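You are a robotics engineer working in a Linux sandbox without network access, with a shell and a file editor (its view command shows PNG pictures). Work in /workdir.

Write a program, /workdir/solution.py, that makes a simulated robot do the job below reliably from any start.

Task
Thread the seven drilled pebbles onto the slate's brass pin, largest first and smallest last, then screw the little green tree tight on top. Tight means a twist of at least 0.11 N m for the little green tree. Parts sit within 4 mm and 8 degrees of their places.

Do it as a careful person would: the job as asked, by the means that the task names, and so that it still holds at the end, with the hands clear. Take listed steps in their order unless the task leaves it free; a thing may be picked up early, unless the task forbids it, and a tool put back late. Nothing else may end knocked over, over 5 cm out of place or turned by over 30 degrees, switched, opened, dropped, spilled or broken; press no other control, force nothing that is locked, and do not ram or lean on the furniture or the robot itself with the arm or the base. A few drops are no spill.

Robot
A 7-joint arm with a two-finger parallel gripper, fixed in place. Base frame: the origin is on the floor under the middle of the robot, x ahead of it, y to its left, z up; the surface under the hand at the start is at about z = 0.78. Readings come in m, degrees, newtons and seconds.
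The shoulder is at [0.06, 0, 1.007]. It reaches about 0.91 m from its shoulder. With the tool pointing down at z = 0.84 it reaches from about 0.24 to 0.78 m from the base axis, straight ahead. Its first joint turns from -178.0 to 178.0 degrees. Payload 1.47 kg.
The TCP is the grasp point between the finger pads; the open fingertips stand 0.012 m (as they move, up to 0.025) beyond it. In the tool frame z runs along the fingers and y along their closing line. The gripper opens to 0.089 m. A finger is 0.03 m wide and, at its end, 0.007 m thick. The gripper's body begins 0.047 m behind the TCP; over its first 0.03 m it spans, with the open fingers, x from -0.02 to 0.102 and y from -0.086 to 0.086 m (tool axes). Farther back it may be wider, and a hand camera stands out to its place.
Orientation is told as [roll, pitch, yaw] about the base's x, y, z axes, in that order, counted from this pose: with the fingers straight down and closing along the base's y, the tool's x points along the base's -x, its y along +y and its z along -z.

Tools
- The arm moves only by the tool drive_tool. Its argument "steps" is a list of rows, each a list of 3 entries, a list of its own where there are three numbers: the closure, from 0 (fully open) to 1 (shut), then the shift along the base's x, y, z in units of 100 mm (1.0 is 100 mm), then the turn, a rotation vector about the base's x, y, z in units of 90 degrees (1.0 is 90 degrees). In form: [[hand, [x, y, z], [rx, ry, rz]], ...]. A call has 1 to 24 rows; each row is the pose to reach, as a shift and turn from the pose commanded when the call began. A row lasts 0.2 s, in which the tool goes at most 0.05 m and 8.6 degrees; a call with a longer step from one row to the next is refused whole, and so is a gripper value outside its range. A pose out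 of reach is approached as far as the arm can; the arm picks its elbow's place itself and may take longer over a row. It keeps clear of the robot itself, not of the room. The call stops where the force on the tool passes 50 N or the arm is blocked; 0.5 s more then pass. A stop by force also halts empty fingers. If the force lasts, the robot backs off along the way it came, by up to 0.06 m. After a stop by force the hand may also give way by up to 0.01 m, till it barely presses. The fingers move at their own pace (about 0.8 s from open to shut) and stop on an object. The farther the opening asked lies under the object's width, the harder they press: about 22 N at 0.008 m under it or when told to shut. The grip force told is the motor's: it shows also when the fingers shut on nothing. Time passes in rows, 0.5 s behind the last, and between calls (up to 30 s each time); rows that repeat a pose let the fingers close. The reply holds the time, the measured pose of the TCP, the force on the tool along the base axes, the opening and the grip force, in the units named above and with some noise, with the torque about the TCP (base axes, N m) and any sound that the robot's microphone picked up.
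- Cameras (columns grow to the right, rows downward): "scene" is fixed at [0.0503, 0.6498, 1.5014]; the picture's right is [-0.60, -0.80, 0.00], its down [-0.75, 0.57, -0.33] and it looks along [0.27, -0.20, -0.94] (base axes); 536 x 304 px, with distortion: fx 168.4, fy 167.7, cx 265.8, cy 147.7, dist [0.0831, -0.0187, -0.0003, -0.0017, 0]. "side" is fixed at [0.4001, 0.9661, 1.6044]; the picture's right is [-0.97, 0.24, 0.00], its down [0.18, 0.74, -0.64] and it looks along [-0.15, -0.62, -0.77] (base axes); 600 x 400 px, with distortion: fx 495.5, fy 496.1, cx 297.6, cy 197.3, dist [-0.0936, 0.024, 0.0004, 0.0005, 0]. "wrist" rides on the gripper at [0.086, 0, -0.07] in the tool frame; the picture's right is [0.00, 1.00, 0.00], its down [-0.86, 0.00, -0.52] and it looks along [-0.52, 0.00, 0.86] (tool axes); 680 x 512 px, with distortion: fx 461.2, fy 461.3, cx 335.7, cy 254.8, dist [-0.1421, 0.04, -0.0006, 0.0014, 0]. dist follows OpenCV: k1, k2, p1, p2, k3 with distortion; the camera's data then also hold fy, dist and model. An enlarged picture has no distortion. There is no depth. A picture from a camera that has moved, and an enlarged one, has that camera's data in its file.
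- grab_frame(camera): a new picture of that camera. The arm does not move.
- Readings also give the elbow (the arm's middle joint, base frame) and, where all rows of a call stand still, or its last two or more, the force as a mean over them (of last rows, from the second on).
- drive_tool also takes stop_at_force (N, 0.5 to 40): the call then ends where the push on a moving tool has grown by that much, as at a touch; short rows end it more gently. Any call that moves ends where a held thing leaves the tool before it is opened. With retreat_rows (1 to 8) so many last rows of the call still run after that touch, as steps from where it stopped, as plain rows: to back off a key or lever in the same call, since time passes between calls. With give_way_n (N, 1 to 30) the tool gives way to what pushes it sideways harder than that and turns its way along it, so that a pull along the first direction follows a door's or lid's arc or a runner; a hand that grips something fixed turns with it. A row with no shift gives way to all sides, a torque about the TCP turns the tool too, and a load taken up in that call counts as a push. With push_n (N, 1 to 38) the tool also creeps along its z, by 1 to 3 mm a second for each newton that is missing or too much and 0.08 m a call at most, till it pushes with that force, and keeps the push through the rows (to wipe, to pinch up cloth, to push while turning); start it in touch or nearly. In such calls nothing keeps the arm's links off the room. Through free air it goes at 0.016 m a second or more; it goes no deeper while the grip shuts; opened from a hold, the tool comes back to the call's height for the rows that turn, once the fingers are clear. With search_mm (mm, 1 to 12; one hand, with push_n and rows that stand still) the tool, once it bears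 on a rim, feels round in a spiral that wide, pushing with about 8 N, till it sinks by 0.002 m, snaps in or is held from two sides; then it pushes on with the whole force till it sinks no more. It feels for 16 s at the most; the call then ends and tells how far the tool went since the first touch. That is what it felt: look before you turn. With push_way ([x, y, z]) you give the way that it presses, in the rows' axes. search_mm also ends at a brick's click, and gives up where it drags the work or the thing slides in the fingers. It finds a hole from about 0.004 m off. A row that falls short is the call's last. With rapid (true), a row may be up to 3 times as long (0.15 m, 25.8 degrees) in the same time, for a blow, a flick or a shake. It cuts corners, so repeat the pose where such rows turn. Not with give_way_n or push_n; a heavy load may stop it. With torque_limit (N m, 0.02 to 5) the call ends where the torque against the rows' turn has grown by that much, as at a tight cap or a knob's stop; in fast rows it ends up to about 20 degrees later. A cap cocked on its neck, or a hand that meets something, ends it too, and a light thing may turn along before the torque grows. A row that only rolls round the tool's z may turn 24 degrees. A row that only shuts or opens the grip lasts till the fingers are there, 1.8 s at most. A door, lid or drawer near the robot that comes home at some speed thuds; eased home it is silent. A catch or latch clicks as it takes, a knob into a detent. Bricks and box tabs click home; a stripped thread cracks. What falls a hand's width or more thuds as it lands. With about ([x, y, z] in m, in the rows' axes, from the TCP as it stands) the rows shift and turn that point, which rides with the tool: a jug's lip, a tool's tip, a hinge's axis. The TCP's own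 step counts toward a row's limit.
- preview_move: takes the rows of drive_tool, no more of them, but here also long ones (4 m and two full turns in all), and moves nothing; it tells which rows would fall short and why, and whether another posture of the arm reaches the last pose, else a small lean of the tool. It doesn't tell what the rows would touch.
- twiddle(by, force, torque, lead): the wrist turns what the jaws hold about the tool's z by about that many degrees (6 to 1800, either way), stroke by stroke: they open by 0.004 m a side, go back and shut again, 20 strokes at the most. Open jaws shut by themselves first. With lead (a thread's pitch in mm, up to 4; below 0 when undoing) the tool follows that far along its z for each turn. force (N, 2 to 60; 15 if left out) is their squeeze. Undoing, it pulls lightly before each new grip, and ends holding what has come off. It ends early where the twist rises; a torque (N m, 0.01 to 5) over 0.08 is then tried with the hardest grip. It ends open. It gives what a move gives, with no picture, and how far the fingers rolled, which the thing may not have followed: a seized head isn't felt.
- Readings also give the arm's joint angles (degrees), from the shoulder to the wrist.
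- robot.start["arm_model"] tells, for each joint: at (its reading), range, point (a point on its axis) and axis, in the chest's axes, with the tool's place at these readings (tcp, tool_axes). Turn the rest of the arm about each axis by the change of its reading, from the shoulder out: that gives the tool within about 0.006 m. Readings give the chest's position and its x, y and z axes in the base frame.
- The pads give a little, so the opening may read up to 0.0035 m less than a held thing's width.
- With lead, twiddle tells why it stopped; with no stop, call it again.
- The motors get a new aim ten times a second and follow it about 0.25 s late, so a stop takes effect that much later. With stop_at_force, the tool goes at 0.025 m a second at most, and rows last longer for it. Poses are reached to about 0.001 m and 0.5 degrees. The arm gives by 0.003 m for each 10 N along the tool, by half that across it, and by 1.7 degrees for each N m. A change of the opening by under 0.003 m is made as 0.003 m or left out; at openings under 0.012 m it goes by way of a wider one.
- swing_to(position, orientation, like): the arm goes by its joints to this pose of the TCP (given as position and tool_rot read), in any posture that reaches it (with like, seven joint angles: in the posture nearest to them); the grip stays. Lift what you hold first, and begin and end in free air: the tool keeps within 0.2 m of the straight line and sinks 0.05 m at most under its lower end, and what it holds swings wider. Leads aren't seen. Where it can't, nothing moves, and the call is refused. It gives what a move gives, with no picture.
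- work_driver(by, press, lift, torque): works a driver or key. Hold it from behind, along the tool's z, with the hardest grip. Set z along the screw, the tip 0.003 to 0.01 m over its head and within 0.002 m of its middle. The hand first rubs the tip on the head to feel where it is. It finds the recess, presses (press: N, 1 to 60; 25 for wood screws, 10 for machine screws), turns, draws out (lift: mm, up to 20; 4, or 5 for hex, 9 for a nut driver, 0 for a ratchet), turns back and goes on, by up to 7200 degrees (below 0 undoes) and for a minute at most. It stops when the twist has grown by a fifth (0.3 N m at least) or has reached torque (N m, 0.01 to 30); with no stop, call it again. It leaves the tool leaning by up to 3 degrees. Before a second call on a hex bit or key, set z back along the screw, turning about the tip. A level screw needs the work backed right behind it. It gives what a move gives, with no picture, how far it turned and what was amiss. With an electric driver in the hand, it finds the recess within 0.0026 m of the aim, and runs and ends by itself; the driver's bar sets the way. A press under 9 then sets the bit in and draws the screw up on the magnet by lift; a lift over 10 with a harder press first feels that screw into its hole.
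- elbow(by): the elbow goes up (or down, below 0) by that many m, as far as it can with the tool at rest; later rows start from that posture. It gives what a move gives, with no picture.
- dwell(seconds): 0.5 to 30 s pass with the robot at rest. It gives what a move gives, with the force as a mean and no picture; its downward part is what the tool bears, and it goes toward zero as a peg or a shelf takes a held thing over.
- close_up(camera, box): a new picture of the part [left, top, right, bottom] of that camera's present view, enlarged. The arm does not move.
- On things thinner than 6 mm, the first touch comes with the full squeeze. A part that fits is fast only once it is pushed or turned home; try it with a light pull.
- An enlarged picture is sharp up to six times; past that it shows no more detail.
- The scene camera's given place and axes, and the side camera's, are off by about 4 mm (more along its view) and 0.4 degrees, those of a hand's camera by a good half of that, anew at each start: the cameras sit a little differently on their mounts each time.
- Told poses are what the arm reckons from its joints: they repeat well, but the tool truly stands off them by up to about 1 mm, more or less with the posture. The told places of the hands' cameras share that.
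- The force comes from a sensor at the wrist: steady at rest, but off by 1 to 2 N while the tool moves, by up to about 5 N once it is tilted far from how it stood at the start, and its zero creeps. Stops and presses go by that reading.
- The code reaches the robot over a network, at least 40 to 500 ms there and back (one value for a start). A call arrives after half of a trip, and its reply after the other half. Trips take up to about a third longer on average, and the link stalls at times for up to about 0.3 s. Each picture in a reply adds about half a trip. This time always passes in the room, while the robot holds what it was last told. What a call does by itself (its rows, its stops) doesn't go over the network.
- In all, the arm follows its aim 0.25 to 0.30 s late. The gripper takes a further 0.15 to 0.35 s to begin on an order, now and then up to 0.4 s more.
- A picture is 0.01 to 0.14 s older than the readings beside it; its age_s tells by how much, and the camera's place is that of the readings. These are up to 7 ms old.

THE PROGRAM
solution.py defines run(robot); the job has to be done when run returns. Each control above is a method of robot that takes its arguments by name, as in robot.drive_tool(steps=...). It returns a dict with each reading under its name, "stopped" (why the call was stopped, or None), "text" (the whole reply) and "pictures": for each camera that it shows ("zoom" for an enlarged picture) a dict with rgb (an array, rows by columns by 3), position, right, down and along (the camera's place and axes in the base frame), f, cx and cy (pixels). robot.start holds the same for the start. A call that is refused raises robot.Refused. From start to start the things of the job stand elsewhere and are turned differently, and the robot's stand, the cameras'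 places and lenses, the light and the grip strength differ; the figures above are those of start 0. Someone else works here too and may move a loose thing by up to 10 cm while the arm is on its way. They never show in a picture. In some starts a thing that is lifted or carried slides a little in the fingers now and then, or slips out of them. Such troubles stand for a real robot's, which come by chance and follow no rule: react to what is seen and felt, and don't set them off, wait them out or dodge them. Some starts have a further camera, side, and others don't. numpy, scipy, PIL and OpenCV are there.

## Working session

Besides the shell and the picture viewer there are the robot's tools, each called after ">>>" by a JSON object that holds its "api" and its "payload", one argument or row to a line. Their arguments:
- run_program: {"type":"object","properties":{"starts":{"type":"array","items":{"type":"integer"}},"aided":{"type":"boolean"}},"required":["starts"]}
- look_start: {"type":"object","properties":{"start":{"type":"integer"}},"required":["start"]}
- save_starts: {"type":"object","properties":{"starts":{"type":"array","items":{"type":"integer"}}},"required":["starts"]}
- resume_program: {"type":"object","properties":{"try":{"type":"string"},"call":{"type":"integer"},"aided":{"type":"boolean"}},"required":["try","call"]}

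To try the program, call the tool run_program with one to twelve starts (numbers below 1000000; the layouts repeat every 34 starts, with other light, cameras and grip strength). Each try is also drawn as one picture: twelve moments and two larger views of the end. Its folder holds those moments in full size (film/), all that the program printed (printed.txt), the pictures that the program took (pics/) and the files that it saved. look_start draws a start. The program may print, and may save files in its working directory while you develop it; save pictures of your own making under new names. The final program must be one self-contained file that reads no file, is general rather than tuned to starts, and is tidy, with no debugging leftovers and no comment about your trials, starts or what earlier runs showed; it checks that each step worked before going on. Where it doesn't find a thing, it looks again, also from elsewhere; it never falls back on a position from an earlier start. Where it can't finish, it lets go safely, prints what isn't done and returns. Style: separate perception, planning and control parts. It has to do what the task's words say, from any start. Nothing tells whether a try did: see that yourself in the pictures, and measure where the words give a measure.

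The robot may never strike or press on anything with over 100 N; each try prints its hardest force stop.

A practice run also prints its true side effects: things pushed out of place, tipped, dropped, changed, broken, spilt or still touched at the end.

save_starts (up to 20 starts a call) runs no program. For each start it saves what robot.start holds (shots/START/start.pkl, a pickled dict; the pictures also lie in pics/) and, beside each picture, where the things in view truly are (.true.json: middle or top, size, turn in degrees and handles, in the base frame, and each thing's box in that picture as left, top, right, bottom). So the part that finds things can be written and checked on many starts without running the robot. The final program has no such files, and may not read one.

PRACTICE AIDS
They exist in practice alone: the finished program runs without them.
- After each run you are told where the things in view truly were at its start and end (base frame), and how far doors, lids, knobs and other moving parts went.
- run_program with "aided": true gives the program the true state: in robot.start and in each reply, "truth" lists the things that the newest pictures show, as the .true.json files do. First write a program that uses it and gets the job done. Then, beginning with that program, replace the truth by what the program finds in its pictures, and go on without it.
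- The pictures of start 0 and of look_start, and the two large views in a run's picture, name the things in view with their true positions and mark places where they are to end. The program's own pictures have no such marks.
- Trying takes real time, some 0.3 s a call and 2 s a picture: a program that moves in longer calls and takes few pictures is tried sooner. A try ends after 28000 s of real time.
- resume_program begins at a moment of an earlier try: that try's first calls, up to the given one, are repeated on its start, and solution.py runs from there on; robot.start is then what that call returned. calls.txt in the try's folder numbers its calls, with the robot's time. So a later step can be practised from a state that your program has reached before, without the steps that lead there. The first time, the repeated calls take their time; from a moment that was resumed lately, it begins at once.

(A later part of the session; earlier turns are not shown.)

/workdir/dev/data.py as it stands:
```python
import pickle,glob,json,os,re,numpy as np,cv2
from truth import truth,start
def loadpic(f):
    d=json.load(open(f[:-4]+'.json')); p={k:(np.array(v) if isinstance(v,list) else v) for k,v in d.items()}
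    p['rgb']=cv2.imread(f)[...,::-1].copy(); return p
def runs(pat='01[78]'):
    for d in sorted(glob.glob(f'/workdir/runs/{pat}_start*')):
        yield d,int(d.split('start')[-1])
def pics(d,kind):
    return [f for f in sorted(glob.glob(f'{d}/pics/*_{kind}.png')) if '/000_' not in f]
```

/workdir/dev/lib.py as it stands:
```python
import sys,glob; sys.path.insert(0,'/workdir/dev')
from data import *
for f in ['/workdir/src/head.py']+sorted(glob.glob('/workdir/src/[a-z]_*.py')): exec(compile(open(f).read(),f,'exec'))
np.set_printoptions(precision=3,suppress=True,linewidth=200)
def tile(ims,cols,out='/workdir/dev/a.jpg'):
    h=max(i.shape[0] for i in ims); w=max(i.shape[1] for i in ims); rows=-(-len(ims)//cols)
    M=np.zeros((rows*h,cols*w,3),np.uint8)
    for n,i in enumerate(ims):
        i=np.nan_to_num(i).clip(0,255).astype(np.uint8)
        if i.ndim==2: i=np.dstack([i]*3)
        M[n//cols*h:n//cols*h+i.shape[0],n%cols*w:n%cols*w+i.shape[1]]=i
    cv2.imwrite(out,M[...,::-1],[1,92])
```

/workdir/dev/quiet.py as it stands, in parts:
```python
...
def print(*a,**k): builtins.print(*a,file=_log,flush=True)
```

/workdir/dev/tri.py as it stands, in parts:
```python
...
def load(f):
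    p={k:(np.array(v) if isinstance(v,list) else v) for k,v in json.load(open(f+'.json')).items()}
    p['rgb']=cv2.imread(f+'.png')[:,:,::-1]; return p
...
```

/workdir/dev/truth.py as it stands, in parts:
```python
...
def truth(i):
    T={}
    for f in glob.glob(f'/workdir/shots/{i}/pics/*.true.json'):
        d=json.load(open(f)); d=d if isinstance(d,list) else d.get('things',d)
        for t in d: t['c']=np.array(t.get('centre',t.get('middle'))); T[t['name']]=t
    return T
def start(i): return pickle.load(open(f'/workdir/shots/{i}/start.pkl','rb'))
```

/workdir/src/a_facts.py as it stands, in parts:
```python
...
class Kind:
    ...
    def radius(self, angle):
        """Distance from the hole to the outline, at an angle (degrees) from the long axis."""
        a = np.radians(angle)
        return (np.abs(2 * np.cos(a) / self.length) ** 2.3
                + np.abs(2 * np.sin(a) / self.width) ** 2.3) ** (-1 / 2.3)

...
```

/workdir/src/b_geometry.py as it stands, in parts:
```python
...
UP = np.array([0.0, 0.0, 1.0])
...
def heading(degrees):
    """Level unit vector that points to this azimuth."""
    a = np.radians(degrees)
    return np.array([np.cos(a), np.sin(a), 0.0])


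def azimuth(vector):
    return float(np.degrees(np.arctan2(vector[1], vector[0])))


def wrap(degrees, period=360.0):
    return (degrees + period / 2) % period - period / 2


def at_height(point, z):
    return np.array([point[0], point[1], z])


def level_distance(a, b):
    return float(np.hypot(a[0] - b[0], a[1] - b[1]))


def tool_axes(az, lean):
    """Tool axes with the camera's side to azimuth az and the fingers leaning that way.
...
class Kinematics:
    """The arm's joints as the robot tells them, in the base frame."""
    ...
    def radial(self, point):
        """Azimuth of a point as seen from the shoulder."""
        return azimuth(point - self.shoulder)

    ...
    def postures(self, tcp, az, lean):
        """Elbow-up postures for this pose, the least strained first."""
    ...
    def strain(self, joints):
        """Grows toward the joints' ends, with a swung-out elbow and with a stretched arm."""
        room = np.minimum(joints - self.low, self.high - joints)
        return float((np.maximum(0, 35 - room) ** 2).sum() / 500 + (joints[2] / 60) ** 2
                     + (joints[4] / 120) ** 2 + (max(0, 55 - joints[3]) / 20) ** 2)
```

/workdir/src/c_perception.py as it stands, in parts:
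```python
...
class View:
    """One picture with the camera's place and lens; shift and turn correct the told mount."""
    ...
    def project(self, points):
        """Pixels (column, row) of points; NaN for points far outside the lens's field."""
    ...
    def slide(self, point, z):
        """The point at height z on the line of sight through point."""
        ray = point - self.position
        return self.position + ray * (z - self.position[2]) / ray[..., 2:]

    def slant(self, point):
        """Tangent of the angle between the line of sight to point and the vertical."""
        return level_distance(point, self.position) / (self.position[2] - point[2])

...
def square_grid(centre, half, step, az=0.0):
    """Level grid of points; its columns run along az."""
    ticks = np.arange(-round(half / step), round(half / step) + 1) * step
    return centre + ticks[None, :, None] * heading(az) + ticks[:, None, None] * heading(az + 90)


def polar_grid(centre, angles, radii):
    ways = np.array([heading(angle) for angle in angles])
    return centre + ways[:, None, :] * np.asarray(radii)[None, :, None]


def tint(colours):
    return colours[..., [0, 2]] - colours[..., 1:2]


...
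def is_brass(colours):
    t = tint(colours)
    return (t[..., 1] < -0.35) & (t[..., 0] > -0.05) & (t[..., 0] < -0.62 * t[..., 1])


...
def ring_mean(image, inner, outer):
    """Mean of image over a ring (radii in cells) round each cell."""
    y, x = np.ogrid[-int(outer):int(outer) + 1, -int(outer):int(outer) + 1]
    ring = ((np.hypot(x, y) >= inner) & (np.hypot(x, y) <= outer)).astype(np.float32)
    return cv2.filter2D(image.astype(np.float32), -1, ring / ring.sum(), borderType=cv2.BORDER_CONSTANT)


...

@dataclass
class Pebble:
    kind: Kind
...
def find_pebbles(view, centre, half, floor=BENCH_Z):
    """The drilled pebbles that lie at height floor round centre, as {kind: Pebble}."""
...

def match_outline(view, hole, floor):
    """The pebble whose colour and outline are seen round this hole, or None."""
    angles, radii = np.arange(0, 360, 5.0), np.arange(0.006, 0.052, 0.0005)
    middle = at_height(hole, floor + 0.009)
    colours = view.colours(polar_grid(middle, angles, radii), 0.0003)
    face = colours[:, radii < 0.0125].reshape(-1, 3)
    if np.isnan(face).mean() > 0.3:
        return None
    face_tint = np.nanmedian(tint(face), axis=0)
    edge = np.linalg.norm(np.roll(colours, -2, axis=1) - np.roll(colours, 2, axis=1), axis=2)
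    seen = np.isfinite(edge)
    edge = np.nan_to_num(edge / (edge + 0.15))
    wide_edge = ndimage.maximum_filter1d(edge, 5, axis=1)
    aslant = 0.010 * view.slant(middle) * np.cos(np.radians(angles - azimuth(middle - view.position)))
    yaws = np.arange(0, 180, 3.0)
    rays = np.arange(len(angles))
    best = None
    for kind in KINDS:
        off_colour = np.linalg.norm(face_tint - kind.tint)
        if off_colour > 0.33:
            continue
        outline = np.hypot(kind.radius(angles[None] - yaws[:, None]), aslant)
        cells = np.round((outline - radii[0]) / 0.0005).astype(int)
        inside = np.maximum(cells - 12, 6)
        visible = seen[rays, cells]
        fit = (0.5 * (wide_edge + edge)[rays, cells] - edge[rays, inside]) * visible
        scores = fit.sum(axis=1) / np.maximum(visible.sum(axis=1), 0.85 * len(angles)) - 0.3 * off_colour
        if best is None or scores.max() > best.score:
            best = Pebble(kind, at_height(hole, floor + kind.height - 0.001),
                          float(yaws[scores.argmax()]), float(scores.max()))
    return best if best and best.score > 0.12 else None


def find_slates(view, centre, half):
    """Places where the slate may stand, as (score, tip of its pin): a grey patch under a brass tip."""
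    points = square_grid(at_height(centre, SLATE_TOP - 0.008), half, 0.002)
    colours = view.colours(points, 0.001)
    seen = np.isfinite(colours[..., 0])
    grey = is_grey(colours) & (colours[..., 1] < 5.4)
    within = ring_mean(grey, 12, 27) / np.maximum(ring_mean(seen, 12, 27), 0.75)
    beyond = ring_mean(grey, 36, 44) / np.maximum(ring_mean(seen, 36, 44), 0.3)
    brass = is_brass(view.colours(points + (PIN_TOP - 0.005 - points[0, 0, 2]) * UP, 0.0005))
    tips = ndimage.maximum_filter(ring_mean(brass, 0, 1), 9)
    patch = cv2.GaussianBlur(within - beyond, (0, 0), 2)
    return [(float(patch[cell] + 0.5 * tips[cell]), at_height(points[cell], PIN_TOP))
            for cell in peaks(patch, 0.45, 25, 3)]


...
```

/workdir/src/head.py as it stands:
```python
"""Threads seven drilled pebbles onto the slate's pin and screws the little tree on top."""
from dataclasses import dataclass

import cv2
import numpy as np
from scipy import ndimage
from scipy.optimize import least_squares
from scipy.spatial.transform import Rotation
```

View /workdir/dev/a.jpg

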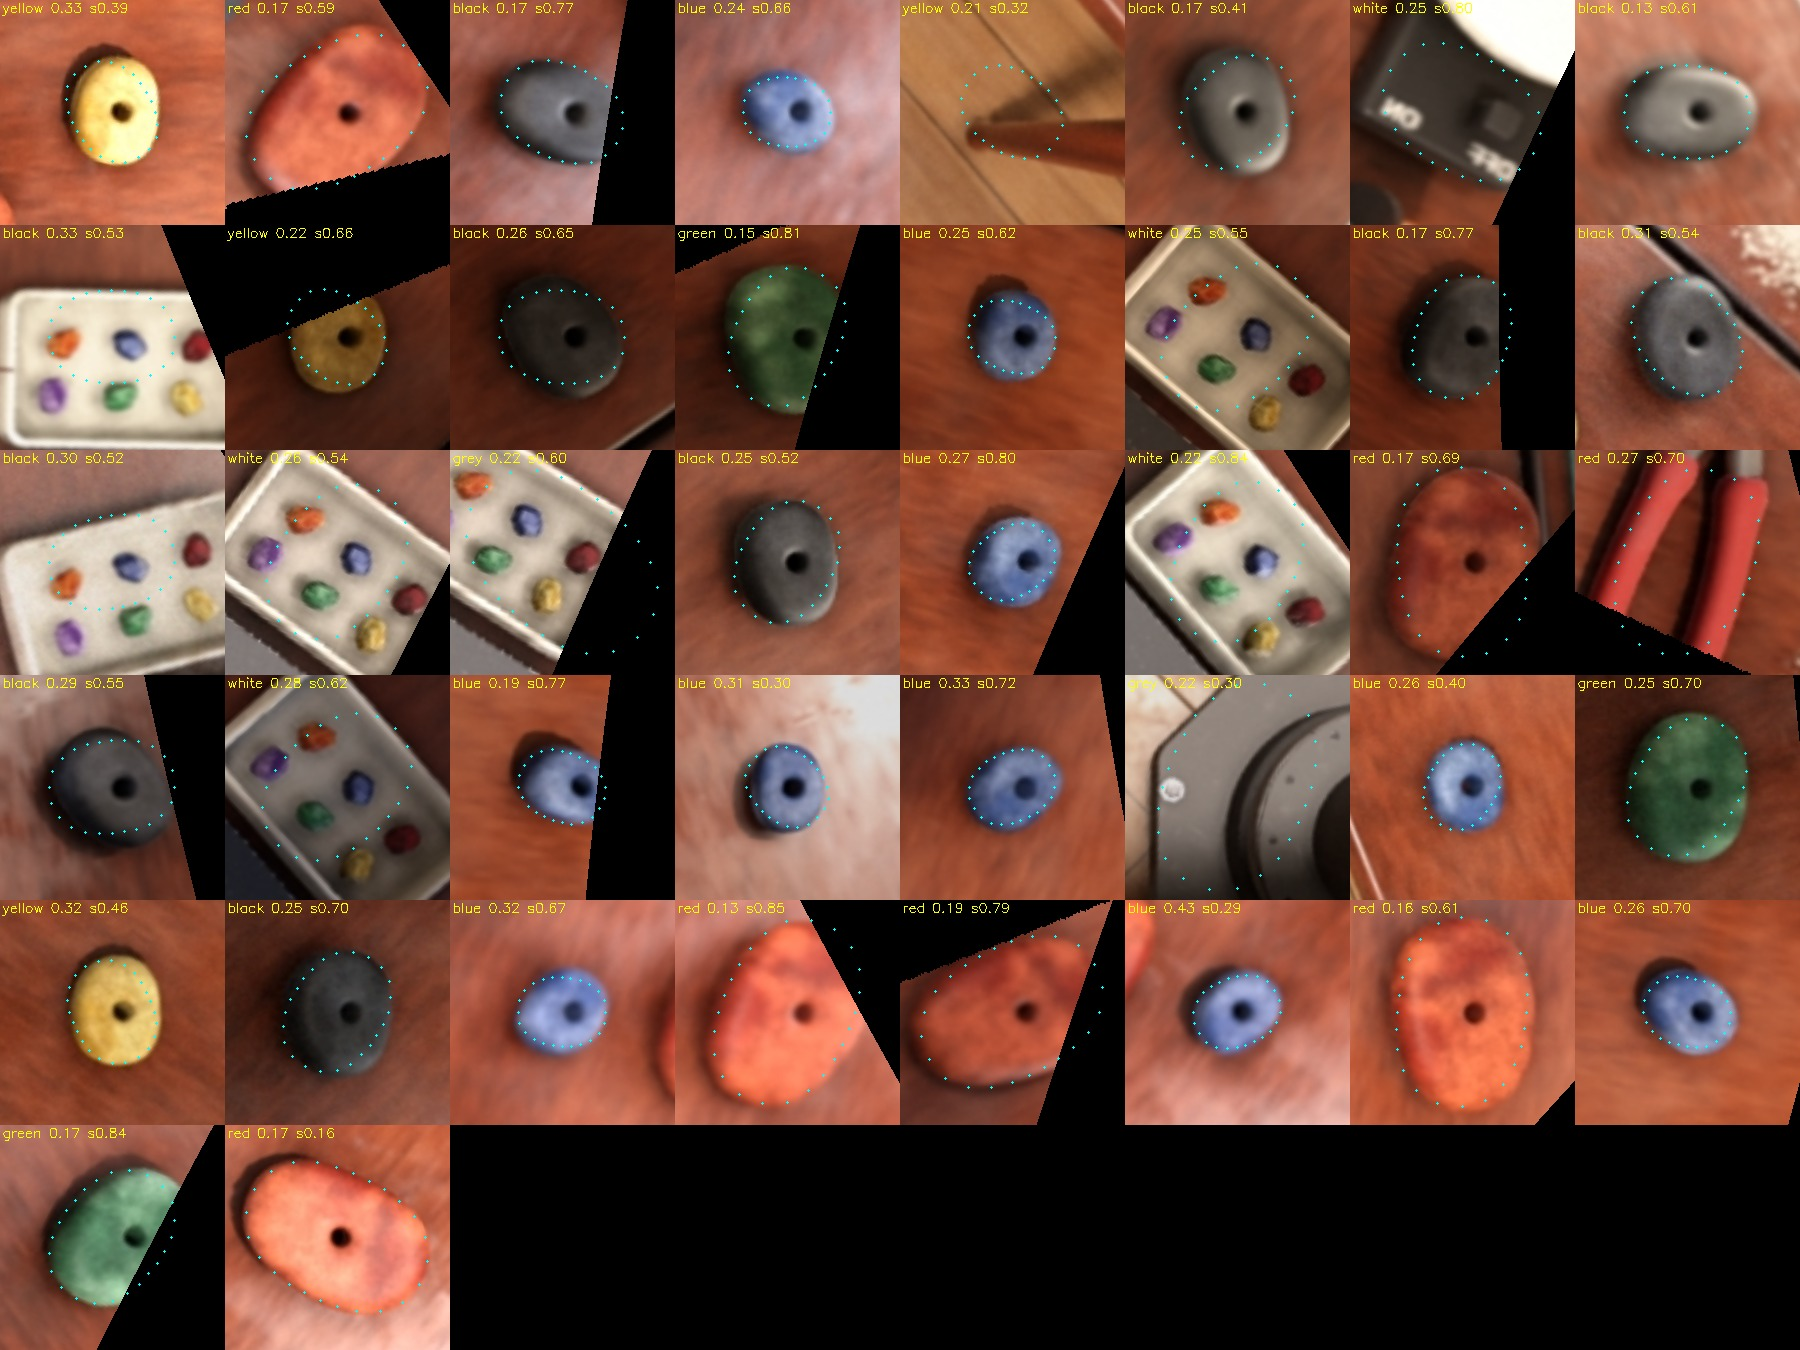

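```bash
cd /workdir; python3 - <<'E'
s=open('src/c_perception.py').read()
a=s.index('def match_outline'); b=s.index('def find_slates')
s=s[:a]+'''def match_outline(view, hole, floor):
    """The pebble whose colour and outline are seen round this hole, or None."""
    angles, radii = np.arange(0, 360, 5.0), np.arange(0.004, 0.052, 0.0005)
    middle = at_height(hole, floor + 0.009)
    points = polar_grid(middle, angles, radii)
    colours = view.colours(points, 0.0003)
    colours[np.linalg.norm(points - view.slide(hole, middle[2]), axis=2) < 0.006] = np.nan
    face = colours[:, radii < 0.0125]
    if np.isnan(face).mean() > 0.7:
        return None
    face_tint = np.nanmedian(tint(face), axis=(0, 1))
    change = np.roll(colours, -2, axis=1) - np.roll(colours, 2, axis=1)
    edge = np.hypot(change.mean(axis=2), 2.5 * np.linalg.norm(tint(change), axis=2))
    edge[:, :2] = edge[:, -2:] = np.nan
    seen = np.isfinite(edge)
    edge = np.nan_to_num(edge ** 2 / (edge ** 2 + 0.2 ** 2))
    on_outline = 0.5 * (edge + ndimage.maximum_filter1d(edge, 5, axis=1))
    within = np.maximum.accumulate(edge, axis=1)
    away = view.slant(middle) * np.cos(np.radians(angles - azimuth(middle - view.position)))
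    flank = 0.004 * away ** 2 - 0.0015 * away          # a slanting look shows the pebble's side too
    yaws, rays = np.arange(0, 180, 3.0), np.arange(len(angles))
    best = None
    for kind in KINDS:
        off_colour = np.linalg.norm(face_tint - kind.tint)
        if off_colour > 0.33:
            continue
        outline = kind.radius(angles[None] - yaws[:, None]) + flank + 0.0003
        cells = np.minimum(np.round((outline - radii[0]) / 0.0005).astype(int), len(radii) - 1)
        visible = seen[rays, cells]
        fit = (on_outline[rays, cells] - 0.8 * within[rays, cells - 10]) * visible
        scores = fit.sum(axis=1) / np.maximum(visible.sum(axis=1), 0.85 * len(angles)) - 0.3 * off_colour
        if best is None or scores.max() > best.score:
            best = Pebble(kind, at_height(hole, floor + kind.height - 0.001),
                          float(yaws[scores.argmax()]), float(scores.max()))
    return best if best and best.score > 0.05 else None


'''+s[b:]
open('src/c_perception.py','w').write(s)
E
python3 dev/t_survey.py | grep -v slate
```

```text
0 gre 0.66(1) 0.56(1) | red 0.28(-1) 0.28(2) | whi 0.72(0) 0.61(3) | gre 0.55(-5) 0.50(-2) | bla 0.62(-3) 0.54(3) 0.49(-9) | yel 0.26(-40) 0.49(-1) MISS014 | blu 0.59(-5) 0.59(-11) 0.57(7)
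    BAD [('005', 'yellow', 0.06, array([0.982, 0.296]), [])]
3 gre 0.56(-4) 0.47(2) 0.74(2) 0.47(-1) | red 0.29(0) 0.23(3) 0.15(3) | whi 0.75(1) 0.64(1) | gre 0.64(-8) | bla 0.61(-10) 0.65(-4) 0.59(-1) 0.42(-4) | yel 0.36(4) 0.54(4) | blu 0.66(6) 0.57(-9) 0.57(-3)
    BAD [('005', 'white', 0.08, array([0.983, 0.215]), []), ('020', 'grey', 0.12, array([-0.06 ,  0.313]), [])]
11 gre 0.47(0) 0.67(0) 0.61(3) | red 0.27(-2) 0.37(1) | whi 0.53(-1) 0.53(2) 0.78(-1) 0.67(-1) | gre 0.60(-5) 0.57(-5) 0.59(-2) | bla 0.45(-6) 0.69(-9) 0.44(-6) | yel 0.48(-6) 0.51(0) 0.54(0) | blu 0.65(3) 0.60(0) 0.67(-6)
    BAD [('014', 'white', 0.14, array([0.526, 0.764]), [])]
13 gre 0.49(-1) 0.58(2) | red 0.37(1) 0.34(4) 0.31(1) | whi 0.78(1) 0.26(-2) | gre 0.66(-1) | bla 0.64(-8) 0.58(4) 0.62(1) | yel 0.42(-3) 0.45(3) 0.59(-3) | blu 0.56(8) 0.65(2) 0.66(5)
    BAD [('005', 'black', 0.08, array([0.875, 0.431]), []), ('005', 'red', 0.07, array([0.98, 0.17]), []), ('014', 'green', 0.15, array([0.444, 0.665]), ['coiler'])]
19 gre 0.47(3) | red 0.30(2) 0.29(-1) | whi 0.55(-7) 0.74(2) 0.69(-1) | gre 0.33(8) 0.54(-4) 0.48(-4) 0.47(-1) | bla 0.50(-5) 0.62(-2) 0.50(-5) 0.44(-5) | yel 0.32(-1) 0.27(-7) 0.52(2) 0.44(-1) | blu 0.56(-5) 0.58(1) 0.56(7)
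    BAD [('019', 'red', 0.06, array([0.611, 0.365]), [])]
2 gre 0.65(-1) 0.62(-1) | red 0.22(5) 0.30(-1) 0.20(5) | whi 0.77(0) 0.64(0) 0.60(-6) | gre 0.44(-4) 0.47(-1) 0.52(2) | bla 0.48(4) 0.45(-5) 0.47(1) | yel 0.37(-20) 0.50(1) 0.42(-5) | blu 0.59(3)
    BAD [('005', 'black', 0.06, array([0.411, 0.797]), []), ('007', 'white', 0.19, array([0.257, 0.867]), []), ('015', 'black', 0.07, array([0.808, 0.505]), [])]
22 gre 0.61(-1) | red 0.37(1) 0.34(1) 0.35(-2) | whi 0.52(1) 0.50(-2) 0.76(1) 0.65(-2) | gre 0.60(-1) | bla 0.60(2) 0.65(5) 0.63(-1) | yel 0.49(6) 0.48(-6) 0.50(-6) | blu 0.65(5) 0.60(11)
    BAD [('004', 'white', 0.08, array([-0.068,  0.514]), []), ('007', 'black', 0.11, array([0.37 , 0.889]), []), ('014', 'white', 0.07, array([0.889, 0.461]), [])]
24 gre 0.60(3) 0.60(0) 0.57(0) | red 0.30(0) | whi 0.65(-2) 0.75(-2) | gre 0.56(-2) 0.57(-2) | bla 0.50(-1) 0.59(-7) 0.63(5) 0.47(-7) | yel 0.41(-1) 0.33(-7) 0.37(-4) | blu 0.57(-2) 0.69(7) 0.52(13)
    BAD [('002', 'grey', 0.15, array([0.463, 0.647]), [])]
29 gre 0.63(-1) | red 0.40(1) 0.32(-2) 0.23(-2) 0.40(1) | whi 0.66(-5) 0.79(1) 0.62(1) | gre 0.47(-3) 0.50(-3) 0.52(-3) | bla 0.52(4) 0.65(-2) 0.60(-5) | yel 0.57(4) | blu 0.67(6) 0.62(-9) 0.59(3)
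    BAD [('005', 'white', 0.09, array([0.872, 0.195]), []), ('012', 'grey', 0.07, array([0.107, 0.318]), [])]
31 gre 0.58(1) | red 0.34(-1) 0.36(-1) 0.36(2) 0.35(2) | whi 0.67(-2) | gre 0.56(-2) 0.48(-5) 0.54(-2) | bla 0.57(-4) 0.44(-7) 0.59(-4) 0.60(-1) | yel 0.53(1) | blu 0.34(11) 0.64(2) 0.54(-10) 0.65(8)
    BAD [('005', 'black', 0.08, array([0.935, 0.103]), []), ('007', 'white', 0.09, array([0.455, 0.758]), []), ('020', 'white', 0.12, array([-0.08 ,  0.307]), [])]
33 gre 0.45(2) 0.54(-1) 0.65(-1) | red 0.27(2) 0.25(-4) | whi 0.56(6) 0.67(3) 0.53(-3) 0.58(9) | gre 0.39(0) 0.62(-6) 0.46(-3) | bla 0.48(-5) 0.54(-8) 0.61(-2) | yel 0.51(5) 0.41(-4) 0.34(-19) | blu 0.55(10) 0.56(4) 0.52(-5)
5 gre 0.56(3) 0.68(0) 0.55(0) | red 0.13(-9) 0.18(-3) 0.35(0) 0.11(0) | whi 0.67(3) 0.80(0) | gre 0.60(-2) | bla 0.61(-7) | yel 0.51(8) 0.48(2) 0.64(-4) 0.48(-7) | blu 0.70(6) 0.64(0) 0.67(-6)
6 gre 0.49(2) 0.60(2) 0.60(-1) 0.43(2) | red 0.16(-3) 0.25(3) | whi 0.77(0) | gre 0.57(2) 0.52(2) 0.56(-1) | bla 0.61(-5) 0.37(4) 0.57(-2) | yel 0.49(-3) 0.41(0) 0.51(0) | blu 0.61(0) 0.57(3) 0.53(0)
8 gre 0.32(0) 0.63(-3) 0.65(0) | red 0.18(-4) MISS014 | whi 0.89(1) | gre 0.20(-28) 0.62(-4) 0.51(-4) | bla 0.56(2) 0.53(2) 0.62(-10) 0.61(-1) | yel 0.40(9) 0.33(-6) MISS014 | blu 0.50(3) 0.61(3) 0.53(-6)
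0.4951184780701347
```

```bash
cd /workdir; python3 - <<'E'
s=open('src/c_perception.py').read()
s=s.replace("off_colour = np.linalg.norm(face_tint - kind.tint)","off_colour = min(np.linalg.norm(face_tint - fade * np.array(kind.tint)) for fade in (1, 0.8, 0.6))")
s=s.replace("best.score > 0.05","best.score > 0.1")
a=s.index('@dataclass\nclass Tree')
s=s[:a]+'''def rim_strength(colours, radius, angles):
    """For each cell, how much of a circle (radius in cells) round it runs along a colour edge."""
    colours = cv2.GaussianBlur(colours, (0, 0), 1.2)
    slopes = np.gradient(colours, axis=(0, 1))
    total = np.zeros(colours.shape[:2], np.float32)
    for angle in angles:
        x, y = heading(angle)[:2]
        across = np.nan_to_num(np.linalg.norm(x * slopes[1] + y * slopes[0], axis=2))
        shift = np.float32([[1, 0, -radius * x], [0, 1, -radius * y]])
        total += cv2.warpAffine((across / (across + 0.06)).astype(np.float32), shift, total.shape[::-1])
    return total / len(angles)


def find_pin(view, near, half):
    """The pin's tip, seen from above within half of near and taken at near's height, or None."""
    step = 0.0001
    points = square_grid(near - 0.001 * UP, half + PIN_RADIUS, step)
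    colours = view.colours(points)
    angles = np.arange(0, 360, 10.0)
    if view.slant(near) > 0.03:                         # the shaft joins the tip's nearer side
        angles = azimuth(near - view.position) + np.linspace(-95, 95, 25)
    brass = is_brass(colours) | (colours[..., 1] > 5.5)
    score = rim_strength(colours, PIN_RADIUS / step, angles) * ring_mean(brass, 0, 0.85 * PIN_RADIUS / step)
    cell = np.unravel_index(score.argmax(), score.shape)
    if DEBUG: print('pin score %.2f'%score[cell])
    return points[cell] + 0.001 * UP if score[cell] > 0.3 else None


def fit_mount(sightings):
    """The camera's true shift and turn on the hand, from (view, pin's tip) seen in several poses."""
    pixels = [view.project(tip) for view, tip in sightings]
    first = sightings[0][1]

    def misfit(x):
        errors = []
        for (view, tip), pixel in zip(sightings, pixels):
            seen = View(view.picture, x[:3], x[3:6]).project(first + x[6:]) - pixel
            errors.append(seen / view.focal * np.linalg.norm(tip - view.position) / 0.00025)
        return np.r_[np.concatenate(errors), x[:3] / 0.003, x[3:6] / 0.004, x[8] / 0.001]

    fit = least_squares(misfit, np.zeros(9), loss="soft_l1", x_scale=0.001)
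    if DEBUG: print('mount',fit.x*1000,'res',fit.fun[:-7]*0.25)
    return fit.x[:3], fit.x[3:6], first + fit.x[6:]


'''+s[a:]
open('src/c_perception.py','w').write(s)
s=open('src/head.py').read()
if 'DEBUG' not in s: open('src/head.py','w').write(s+'DEBUG = True\n')
E
cat > dev/t_pin.py <<'E'
exec(open('/workdir/dev/lib.py').read())
ims=[]
for d,s in runs():
    if not os.path.exists(d+'/data.pkl'): continue
    D=pickle.load(open(d+'/data.pkl','rb')); T=truth(s); c=T['slate cairn base']['c']; S=[]
    for e in D['data']:
        if e['tag']!='pin': continue
        t=[t for t in e['truth'] if 'slate' in t['name']][0]
        if level_distance(t['centre'],c)>0.0002 or t['yaw']!=T['slate cairn base']['yaw']: continue
        v=View(e['pic']); DEBUG=False; p=find_pin(v,at_height(c,PIN_TOP),0.012); DEBUG=True
        if p is None: print('none'); continue
        S.append((v,p)); im=(np.exp(v.colours(square_grid(p-0.001*UP,0.006,0.0001)))-8); im=np.nan_to_num(im).clip(0,255).astype(np.uint8).copy(); cv2.circle(im,(60,60),30,(0,255,255)); ims.append(im)
    print(s,len(S)); sh,tu,pin=fit_mount(S)
    E0=[];E1=[]
    for e in D['data']:
        if e['tag']!='pebble': continue
        t=T[e['name']]
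        for E,v in((E0,View(e['pic'])),(E1,View(e['pic'],sh,tu))):
            F=find_pebbles(v,t['c'],0.03); p=[p for k,p in F.items() if k.name==e['name'].split()[0]]
            E.append('%.1f'%(1000*level_distance(p[0].hole,t['c']))+('(%.2f,%d)'%(p[0].score,wrap(p[0].yaw-t['yaw'],180)) if E is E1 else '') if p else 'MISS')
    print('  raw',*E0,' cal',*E1)
tile(ims,12)
E
python3 dev/t_pin.py
```

```text
0 6
mount [-0.205 -3.132  2.645 -2.746  0.981  2.022  0.866  2.066 -1.373] res [ 0.042  0.11  -0.     0.012  0.042  0.034 -0.051 -0.125  0.031 -0.085 -0.065  0.037]
  raw 2.8 3.0 2.8 4.1 4.5 3.6 4.1  cal 0.0(0.61,1) 2.0(0.44,-1) 1.4(0.69,0) 1.0(0.52,-2) 1.0(0.65,3) 1.0(0.60,-1) 1.4(0.65,-2)
3 6
mount [-2.176 -1.196 -0.811 -0.465 -1.174 -0.275 -1.012  2.13  -0.539] res [ 0.053  0.016  0.283 -0.051 -0.144 -0.067 -0.094  0.101  0.079 -0.088 -0.109  0.083]
  raw 3.2 3.2 3.2 3.0 3.2 2.8 2.2  cal 1.4(0.54,2) 1.0(0.40,0) 1.4(0.69,-2) 0.0(0.51,1) 1.0(0.65,2) 1.0(0.56,-2) 0.0(0.59,9)
13 6
mount [ 1.204  0.046 -1.477 -0.911 -2.333  2.656  0.38  -0.973 -0.269] res [-0.058  0.038  0.178  0.036  0.009 -0.08  -0.112  0.028  0.012  0.022  0.007 -0.044]
  raw 0.0 1.4 1.0 1.0 1.0 2.2 0.0  cal 1.0(0.56,-1) 1.0(0.46,1) 1.4(0.68,-2) 1.0(0.56,-4) 1.4(0.70,-5) 1.4(0.48,3) 1.4(0.72,-1)
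2 4
mount [ 3.024  0.778 -0.481 -1.307 -0.252 -3.182  2.489 -2.253 -0.76 ] res [-0.011  0.025 -0.038  0.059  0.111 -0.133 -0.042  0.046]
  raw 2.8 3.2 2.8 3.2 3.6 2.2 2.8  cal 1.0(0.62,-1) 0.0(0.45,2) 0.0(0.67,0) 1.0(0.44,-1) 0.0(0.62,-2) 1.4(0.55,1) 0.0(0.65,-9)
22 6
mount [ 0.805  1.376 -3.791 -1.708 -0.412  1.083  0.104 -2.61  -0.565] res [ 0.041  0.086  0.06   0.005 -0.056  0.01  -0.004 -0.063  0.111 -0.002 -0.154 -0.022]
  raw 4.5 1.0 3.6 4.2 2.2 3.6 3.2  cal 2.2(0.56,-1) 1.4(0.39,1) 0.0(0.59,1) 1.4(0.62,2) 1.0(0.81,-1) 1.0(0.61,0) 0.0(0.66,2)
29 4
mount [-0.9   -0.279 -4.624 -0.409 -1.183  0.496  0.145  0.109 -0.959] res [-0.017 -0.001  0.086  0.058  0.055 -0.07  -0.137  0.014]
  raw 3.2 3.0 2.0 2.0 3.2 3.0 3.6  cal 1.4(0.54,-1) 1.0(0.51,-2) 1.0(0.65,-2) 0.0(0.59,0) 1.0(0.73,1) 1.0(0.57,4) 2.2(0.67,0)
5 4
mount [ 0.381  1.814 -1.474 -1.344 -0.203  0.437 -1.093 -2.062 -0.77 ] res [-0.026  0.014 -0.036  0.059  0.122  0.029 -0.05  -0.092]
  raw 4.1 2.0 3.2 1.4 2.2 3.2 2.2  cal 1.4(0.60,0) 2.2(0.45,0) 0.0(0.72,0) 1.0(0.56,-2) 1.0(0.61,2) 1.0(0.59,-1) 2.2(0.64,-9)
6 4
mount [ 0.589 -1.186  1.861 -0.002  0.977 -0.06   1.143  0.632 -0.451] res [ 0.005  0.004 -0.09   0.067  0.086  0.034 -0.003 -0.115]
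  raw 2.8 1.4 2.2 2.0 2.0 2.2  cal 1.0(0.68,2) 1.0(0.53,0) 1.0(0.55,-1) 1.0(0.58,1) 1.0(0.59,0) 0.0(0.64,3)
8 4
mount [-0.327 -0.31  -1.853  0.081 -0.92  -2.332  0.159  0.463 -0.034] res [ 0.    -0.003  0.02  -0.016 -0.006 -0.11  -0.015  0.131]
  raw 1.0 1.0 2.0 1.0 1.0 1.4 1.0  cal 1.0(0.59,0) 1.0(0.56,-1) 2.2(0.82,1) 0.0(0.50,-1) 1.4(0.65,-1) 1.4(0.56,0) 1.0(0.66,0)
```

View /workdir/dev/a.jpg

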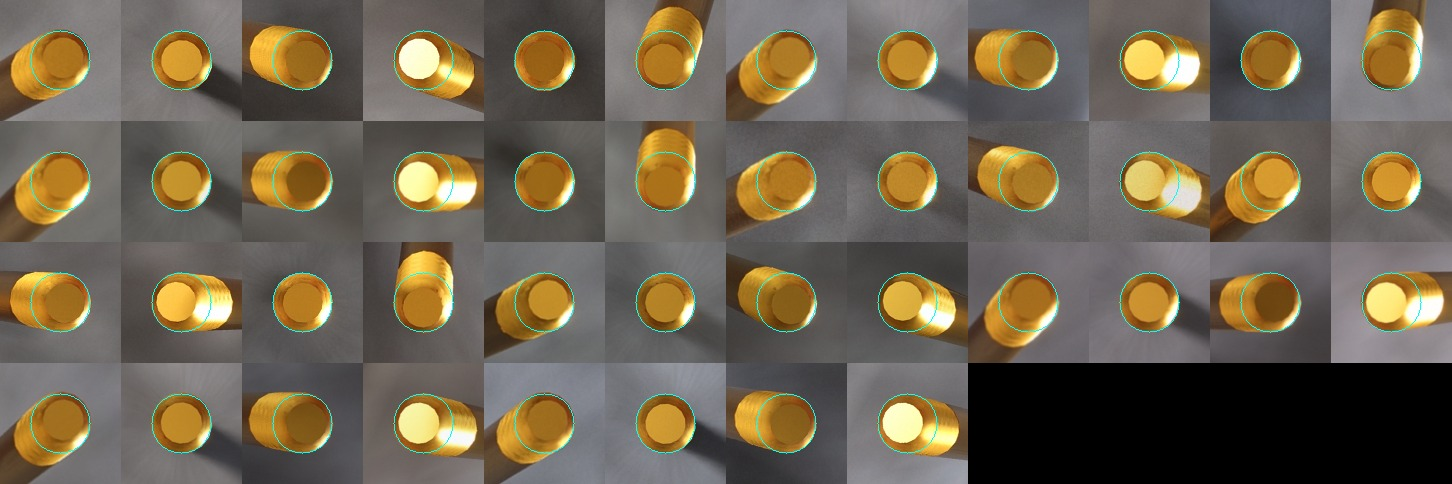

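```bash
cd /workdir; python3 - <<'E'
exec(open('/workdir/dev/lib.py').read())
np.set_printoptions(precision=0)
for i in range(34):
    s=start(i); T=truth(i); K=Kinematics(s); t=T['little green tree']; az=t['yaw']+180; nut=at_height(t['c']-0.027*heading(az),0.7937); pin=at_height(T['slate cairn base']['c'],0.935)
    o=[]
    for lean in (-20,-10,0,10):
        G=nut-tool_axes(az,lean)@np.array([-0.009,0,0.0145]); P=K.postures(G,az,lean); o.append('%.1f'%K.strain(P[0]) if P else ' - ')
    q=[]
    for lean in (60,70,80):
      for d in (25,45,65):
        a=K.radial(pin)+d; P=K.postures(pin+0.02*UP,a,lean); q.append('%.1f'%K.strain(P[0]) if P else ' - ')
    c=[]
    for lean,d in ((0,60),(15,60),(25,60),(25,75)):
        a=K.radial(pin)+d; P=K.postures(pin+0.06*UP,a,lean); c.append('%.1f'%K.strain(P[0]) if P else ' - ')
    print(i,'r %.2f rel %4d'%(level_distance(nut,K.shoulder),wrap(az-K.radial(nut))),*o,'dpin %.2f'%level_distance(nut,pin),'| pin r %.2f'%level_distance(pin,K.shoulder),*q,'|',*c)
E
```

```text
0 r 0.41 rel -114 0.1 0.0 0.0 0.0 dpin 0.22 | pin r 0.61 0.4 0.5 0.3 0.2 0.6 0.4 0.2 0.6 0.5 | 0.0 0.0 0.0 0.0
1 r 0.65 rel  -56 0.1 0.0 0.0 0.0 dpin 0.16 | pin r 0.64 0.4 0.5 0.3 0.2 0.6 0.4 0.2 0.5 0.5 | 0.0 0.0 0.0 0.0
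2 r 0.33 rel  -62 0.0 0.1 0.2 0.4 dpin 0.18 | pin r 0.51 0.3 0.5 0.3 0.2 0.6 0.4 0.5 0.8 0.5 | 0.0 0.0 0.1 0.1
3 r 0.62 rel -169 0.7 1.3 1.5  -  dpin 0.28 | pin r 0.70 0.7 0.4 0.3 0.3 0.6 0.4 0.2 0.6 0.5 |  -  0.3 0.0 0.7
4 r 0.67 rel   -3  -  2.5 0.0 0.0 dpin 0.12 | pin r 0.55 0.3 0.5 0.3 0.2 0.6 0.4 0.4 0.7 0.5 | 0.0 0.0 0.1 0.1
5 r 0.52 rel   82 0.0 0.0 0.0 0.0 dpin 0.14 | pin r 0.62 0.4 0.5 0.3 0.2 0.6 0.4 0.2 0.6 0.5 | 0.0 0.0 0.0 0.0
6 r 0.55 rel -115 0.1 0.0 0.0 0.0 dpin 0.12 | pin r 0.67 0.5 0.5 0.3 0.3 0.6 0.4 0.2 0.5 0.5 | 0.3 0.0 0.0 0.0
7 r 0.66 rel -151 0.0 0.1 0.2 0.4 dpin 0.16 | pin r 0.56 0.3 0.5 0.3 0.2 0.6 0.4 0.3 0.7 0.5 | 0.0 0.0 0.1 0.1
8 r 0.51 rel   68 0.0 0.0 0.0 0.0 dpin 0.33 | pin r 0.69 0.6 0.4 0.3 0.3 0.6 0.4 0.2 0.6 0.5 |  -  0.0 0.0 0.1
9 r 0.51 rel -151 0.1 0.0 0.2 0.5 dpin 0.19 | pin r 0.69 0.6 0.4 0.3 0.3 0.6 0.4 0.2 0.6 0.5 |  -  0.0 0.0 0.1
10 r 0.70 rel  104 0.0 0.0 0.0 0.3 dpin 0.23 | pin r 0.68 0.5 0.4 0.3 0.3 0.6 0.4 0.2 0.6 0.5 | 1.1 0.0 0.0 0.0
11 r 0.40 rel  -52 0.0 0.0 0.0 0.0 dpin 0.18 | pin r 0.49 0.3 0.5 0.3 0.3 0.6 0.4 0.7 0.8 0.5 | 0.0 0.0 0.1 0.1
12 r 0.56 rel  -13 0.0 0.0 0.0 0.0 dpin 0.32 | pin r 0.66 0.5 0.5 0.3 0.3 0.6 0.4 0.2 0.5 0.5 | 0.0 0.0 0.0 0.0
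13 r 0.46 rel  117 0.1 0.0 0.0 0.0 dpin 0.25 | pin r 0.47 0.4 0.5 0.3 0.3 0.6 0.4 0.8 0.8 0.5 | 0.0 0.0 0.1 0.1
14 r 0.47 rel   80 0.0 0.0 0.0 0.0 dpin 0.22 | pin r 0.50 0.3 0.5 0.3 0.2 0.6 0.4 0.6 0.8 0.5 | 0.0 0.0 0.1 0.1
15 r 0.74 rel  139 0.0 0.0  -   -  dpin 0.28 | pin r 0.62 0.4 0.5 0.3 0.2 0.6 0.4 0.2 0.6 0.5 | 0.0 0.0 0.0 0.0
16 r 0.53 rel -167 0.2 1.1 1.4  -  dpin 0.13 | pin r 0.66 0.5 0.5 0.3 0.3 0.6 0.4 0.2 0.5 0.5 | 0.0 0.0 0.0 0.0
17 r 0.39 rel   -2 0.0 0.0 0.0 0.1 dpin 0.17 | pin r 0.56 0.3 0.5 0.3 0.2 0.6 0.4 0.3 0.7 0.5 | 0.0 0.0 0.1 0.1
18 r 0.54 rel   49 0.0 0.0 0.0 0.0 dpin 0.19 | pin r 0.57 0.3 0.5 0.3 0.2 0.6 0.4 0.3 0.6 0.5 | 0.0 0.0 0.1 0.0
19 r 0.34 rel   73 0.0 0.1 0.2 0.3 dpin 0.27 | pin r 0.52 0.3 0.5 0.3 0.2 0.6 0.4 0.5 0.8 0.5 | 0.0 0.0 0.1 0.1
20 r 0.48 rel -164 0.1 0.6 1.1 1.5 dpin 0.16 | pin r 0.62 0.4 0.5 0.3 0.2 0.6 0.4 0.2 0.6 0.5 | 0.0 0.0 0.0 0.0
21 r 0.34 rel   20 0.0 0.0 0.1 0.5 dpin 0.23 | pin r 0.55 0.3 0.5 0.3 0.2 0.6 0.4 0.4 0.7 0.5 | 0.0 0.0 0.1 0.1
22 r 0.43 rel -160 0.2 0.2 0.8 1.2 dpin 0.17 | pin r 0.53 0.3 0.5 0.3 0.2 0.6 0.4 0.4 0.8 0.5 | 0.0 0.0 0.1 0.1
23 r 0.63 rel   20  -  0.0 0.0 0.0 dpin 0.28 | pin r 0.67 0.5 0.5 0.3 0.3 0.6 0.4 0.2 0.5 0.5 | 0.6 0.0 0.0 0.0
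24 r 0.53 rel  136 0.1 0.0 0.0 0.0 dpin 0.17 | pin r 0.69 0.6 0.4 0.3 0.3 0.6 0.4 0.2 0.6 0.5 |  -  0.0 0.0 0.1
25 r 0.72 rel -175 1.2  -   -   -  dpin 0.25 | pin r 0.51 0.3 0.5 0.3 0.2 0.6 0.4 0.5 0.8 0.5 | 0.0 0.0 0.1 0.1
26 r 0.62 rel  158 0.0 0.3 0.7 0.9 dpin 0.34 | pin r 0.69 0.6 0.4 0.3 0.3 0.6 0.4 0.2 0.6 0.5 |  -  0.0 0.0 0.1
27 r 0.47 rel  106 0.1 0.0 0.0 0.0 dpin 0.24 | pin r 0.54 0.3 0.5 0.3 0.2 0.6 0.4 0.4 0.7 0.5 | 0.0 0.0 0.1 0.1
28 r 0.61 rel -124 0.1 0.0 0.0 0.0 dpin 0.14 | pin r 0.57 0.3 0.5 0.3 0.2 0.6 0.4 0.3 0.6 0.5 | 0.0 0.0 0.1 0.0
29 r 0.42 rel  -16 0.0 0.0 0.0 0.0 dpin 0.30 | pin r 0.58 0.4 0.5 0.3 0.2 0.6 0.4 0.3 0.6 0.5 | 0.0 0.0 0.1 0.0
30 r 0.56 rel  -99 0.1 0.0 0.0 0.0 dpin 0.21 | pin r 0.57 0.3 0.5 0.3 0.2 0.6 0.4 0.3 0.7 0.5 | 0.0 0.0 0.1 0.0
31 r 0.55 rel  -66 0.0 0.0 0.0 0.0 dpin 0.34 | pin r 0.60 0.4 0.5 0.3 0.2 0.6 0.4 0.2 0.6 0.5 | 0.0 0.0 0.0 0.0
32 r 0.64 rel -104 0.0 0.0 0.0 0.0 dpin 0.12 | pin r 0.52 0.3 0.5 0.3 0.2 0.6 0.4 0.5 0.8 0.5 | 0.0 0.0 0.1 0.1
33 r 0.58 rel -153 0.0 0.1 0.4 0.6 dpin 0.15 | pin r 0.69 0.6 0.4 0.3 0.3 0.6 0.4 0.2 0.6 0.5 |  -  0.0 0.0 0.0
```

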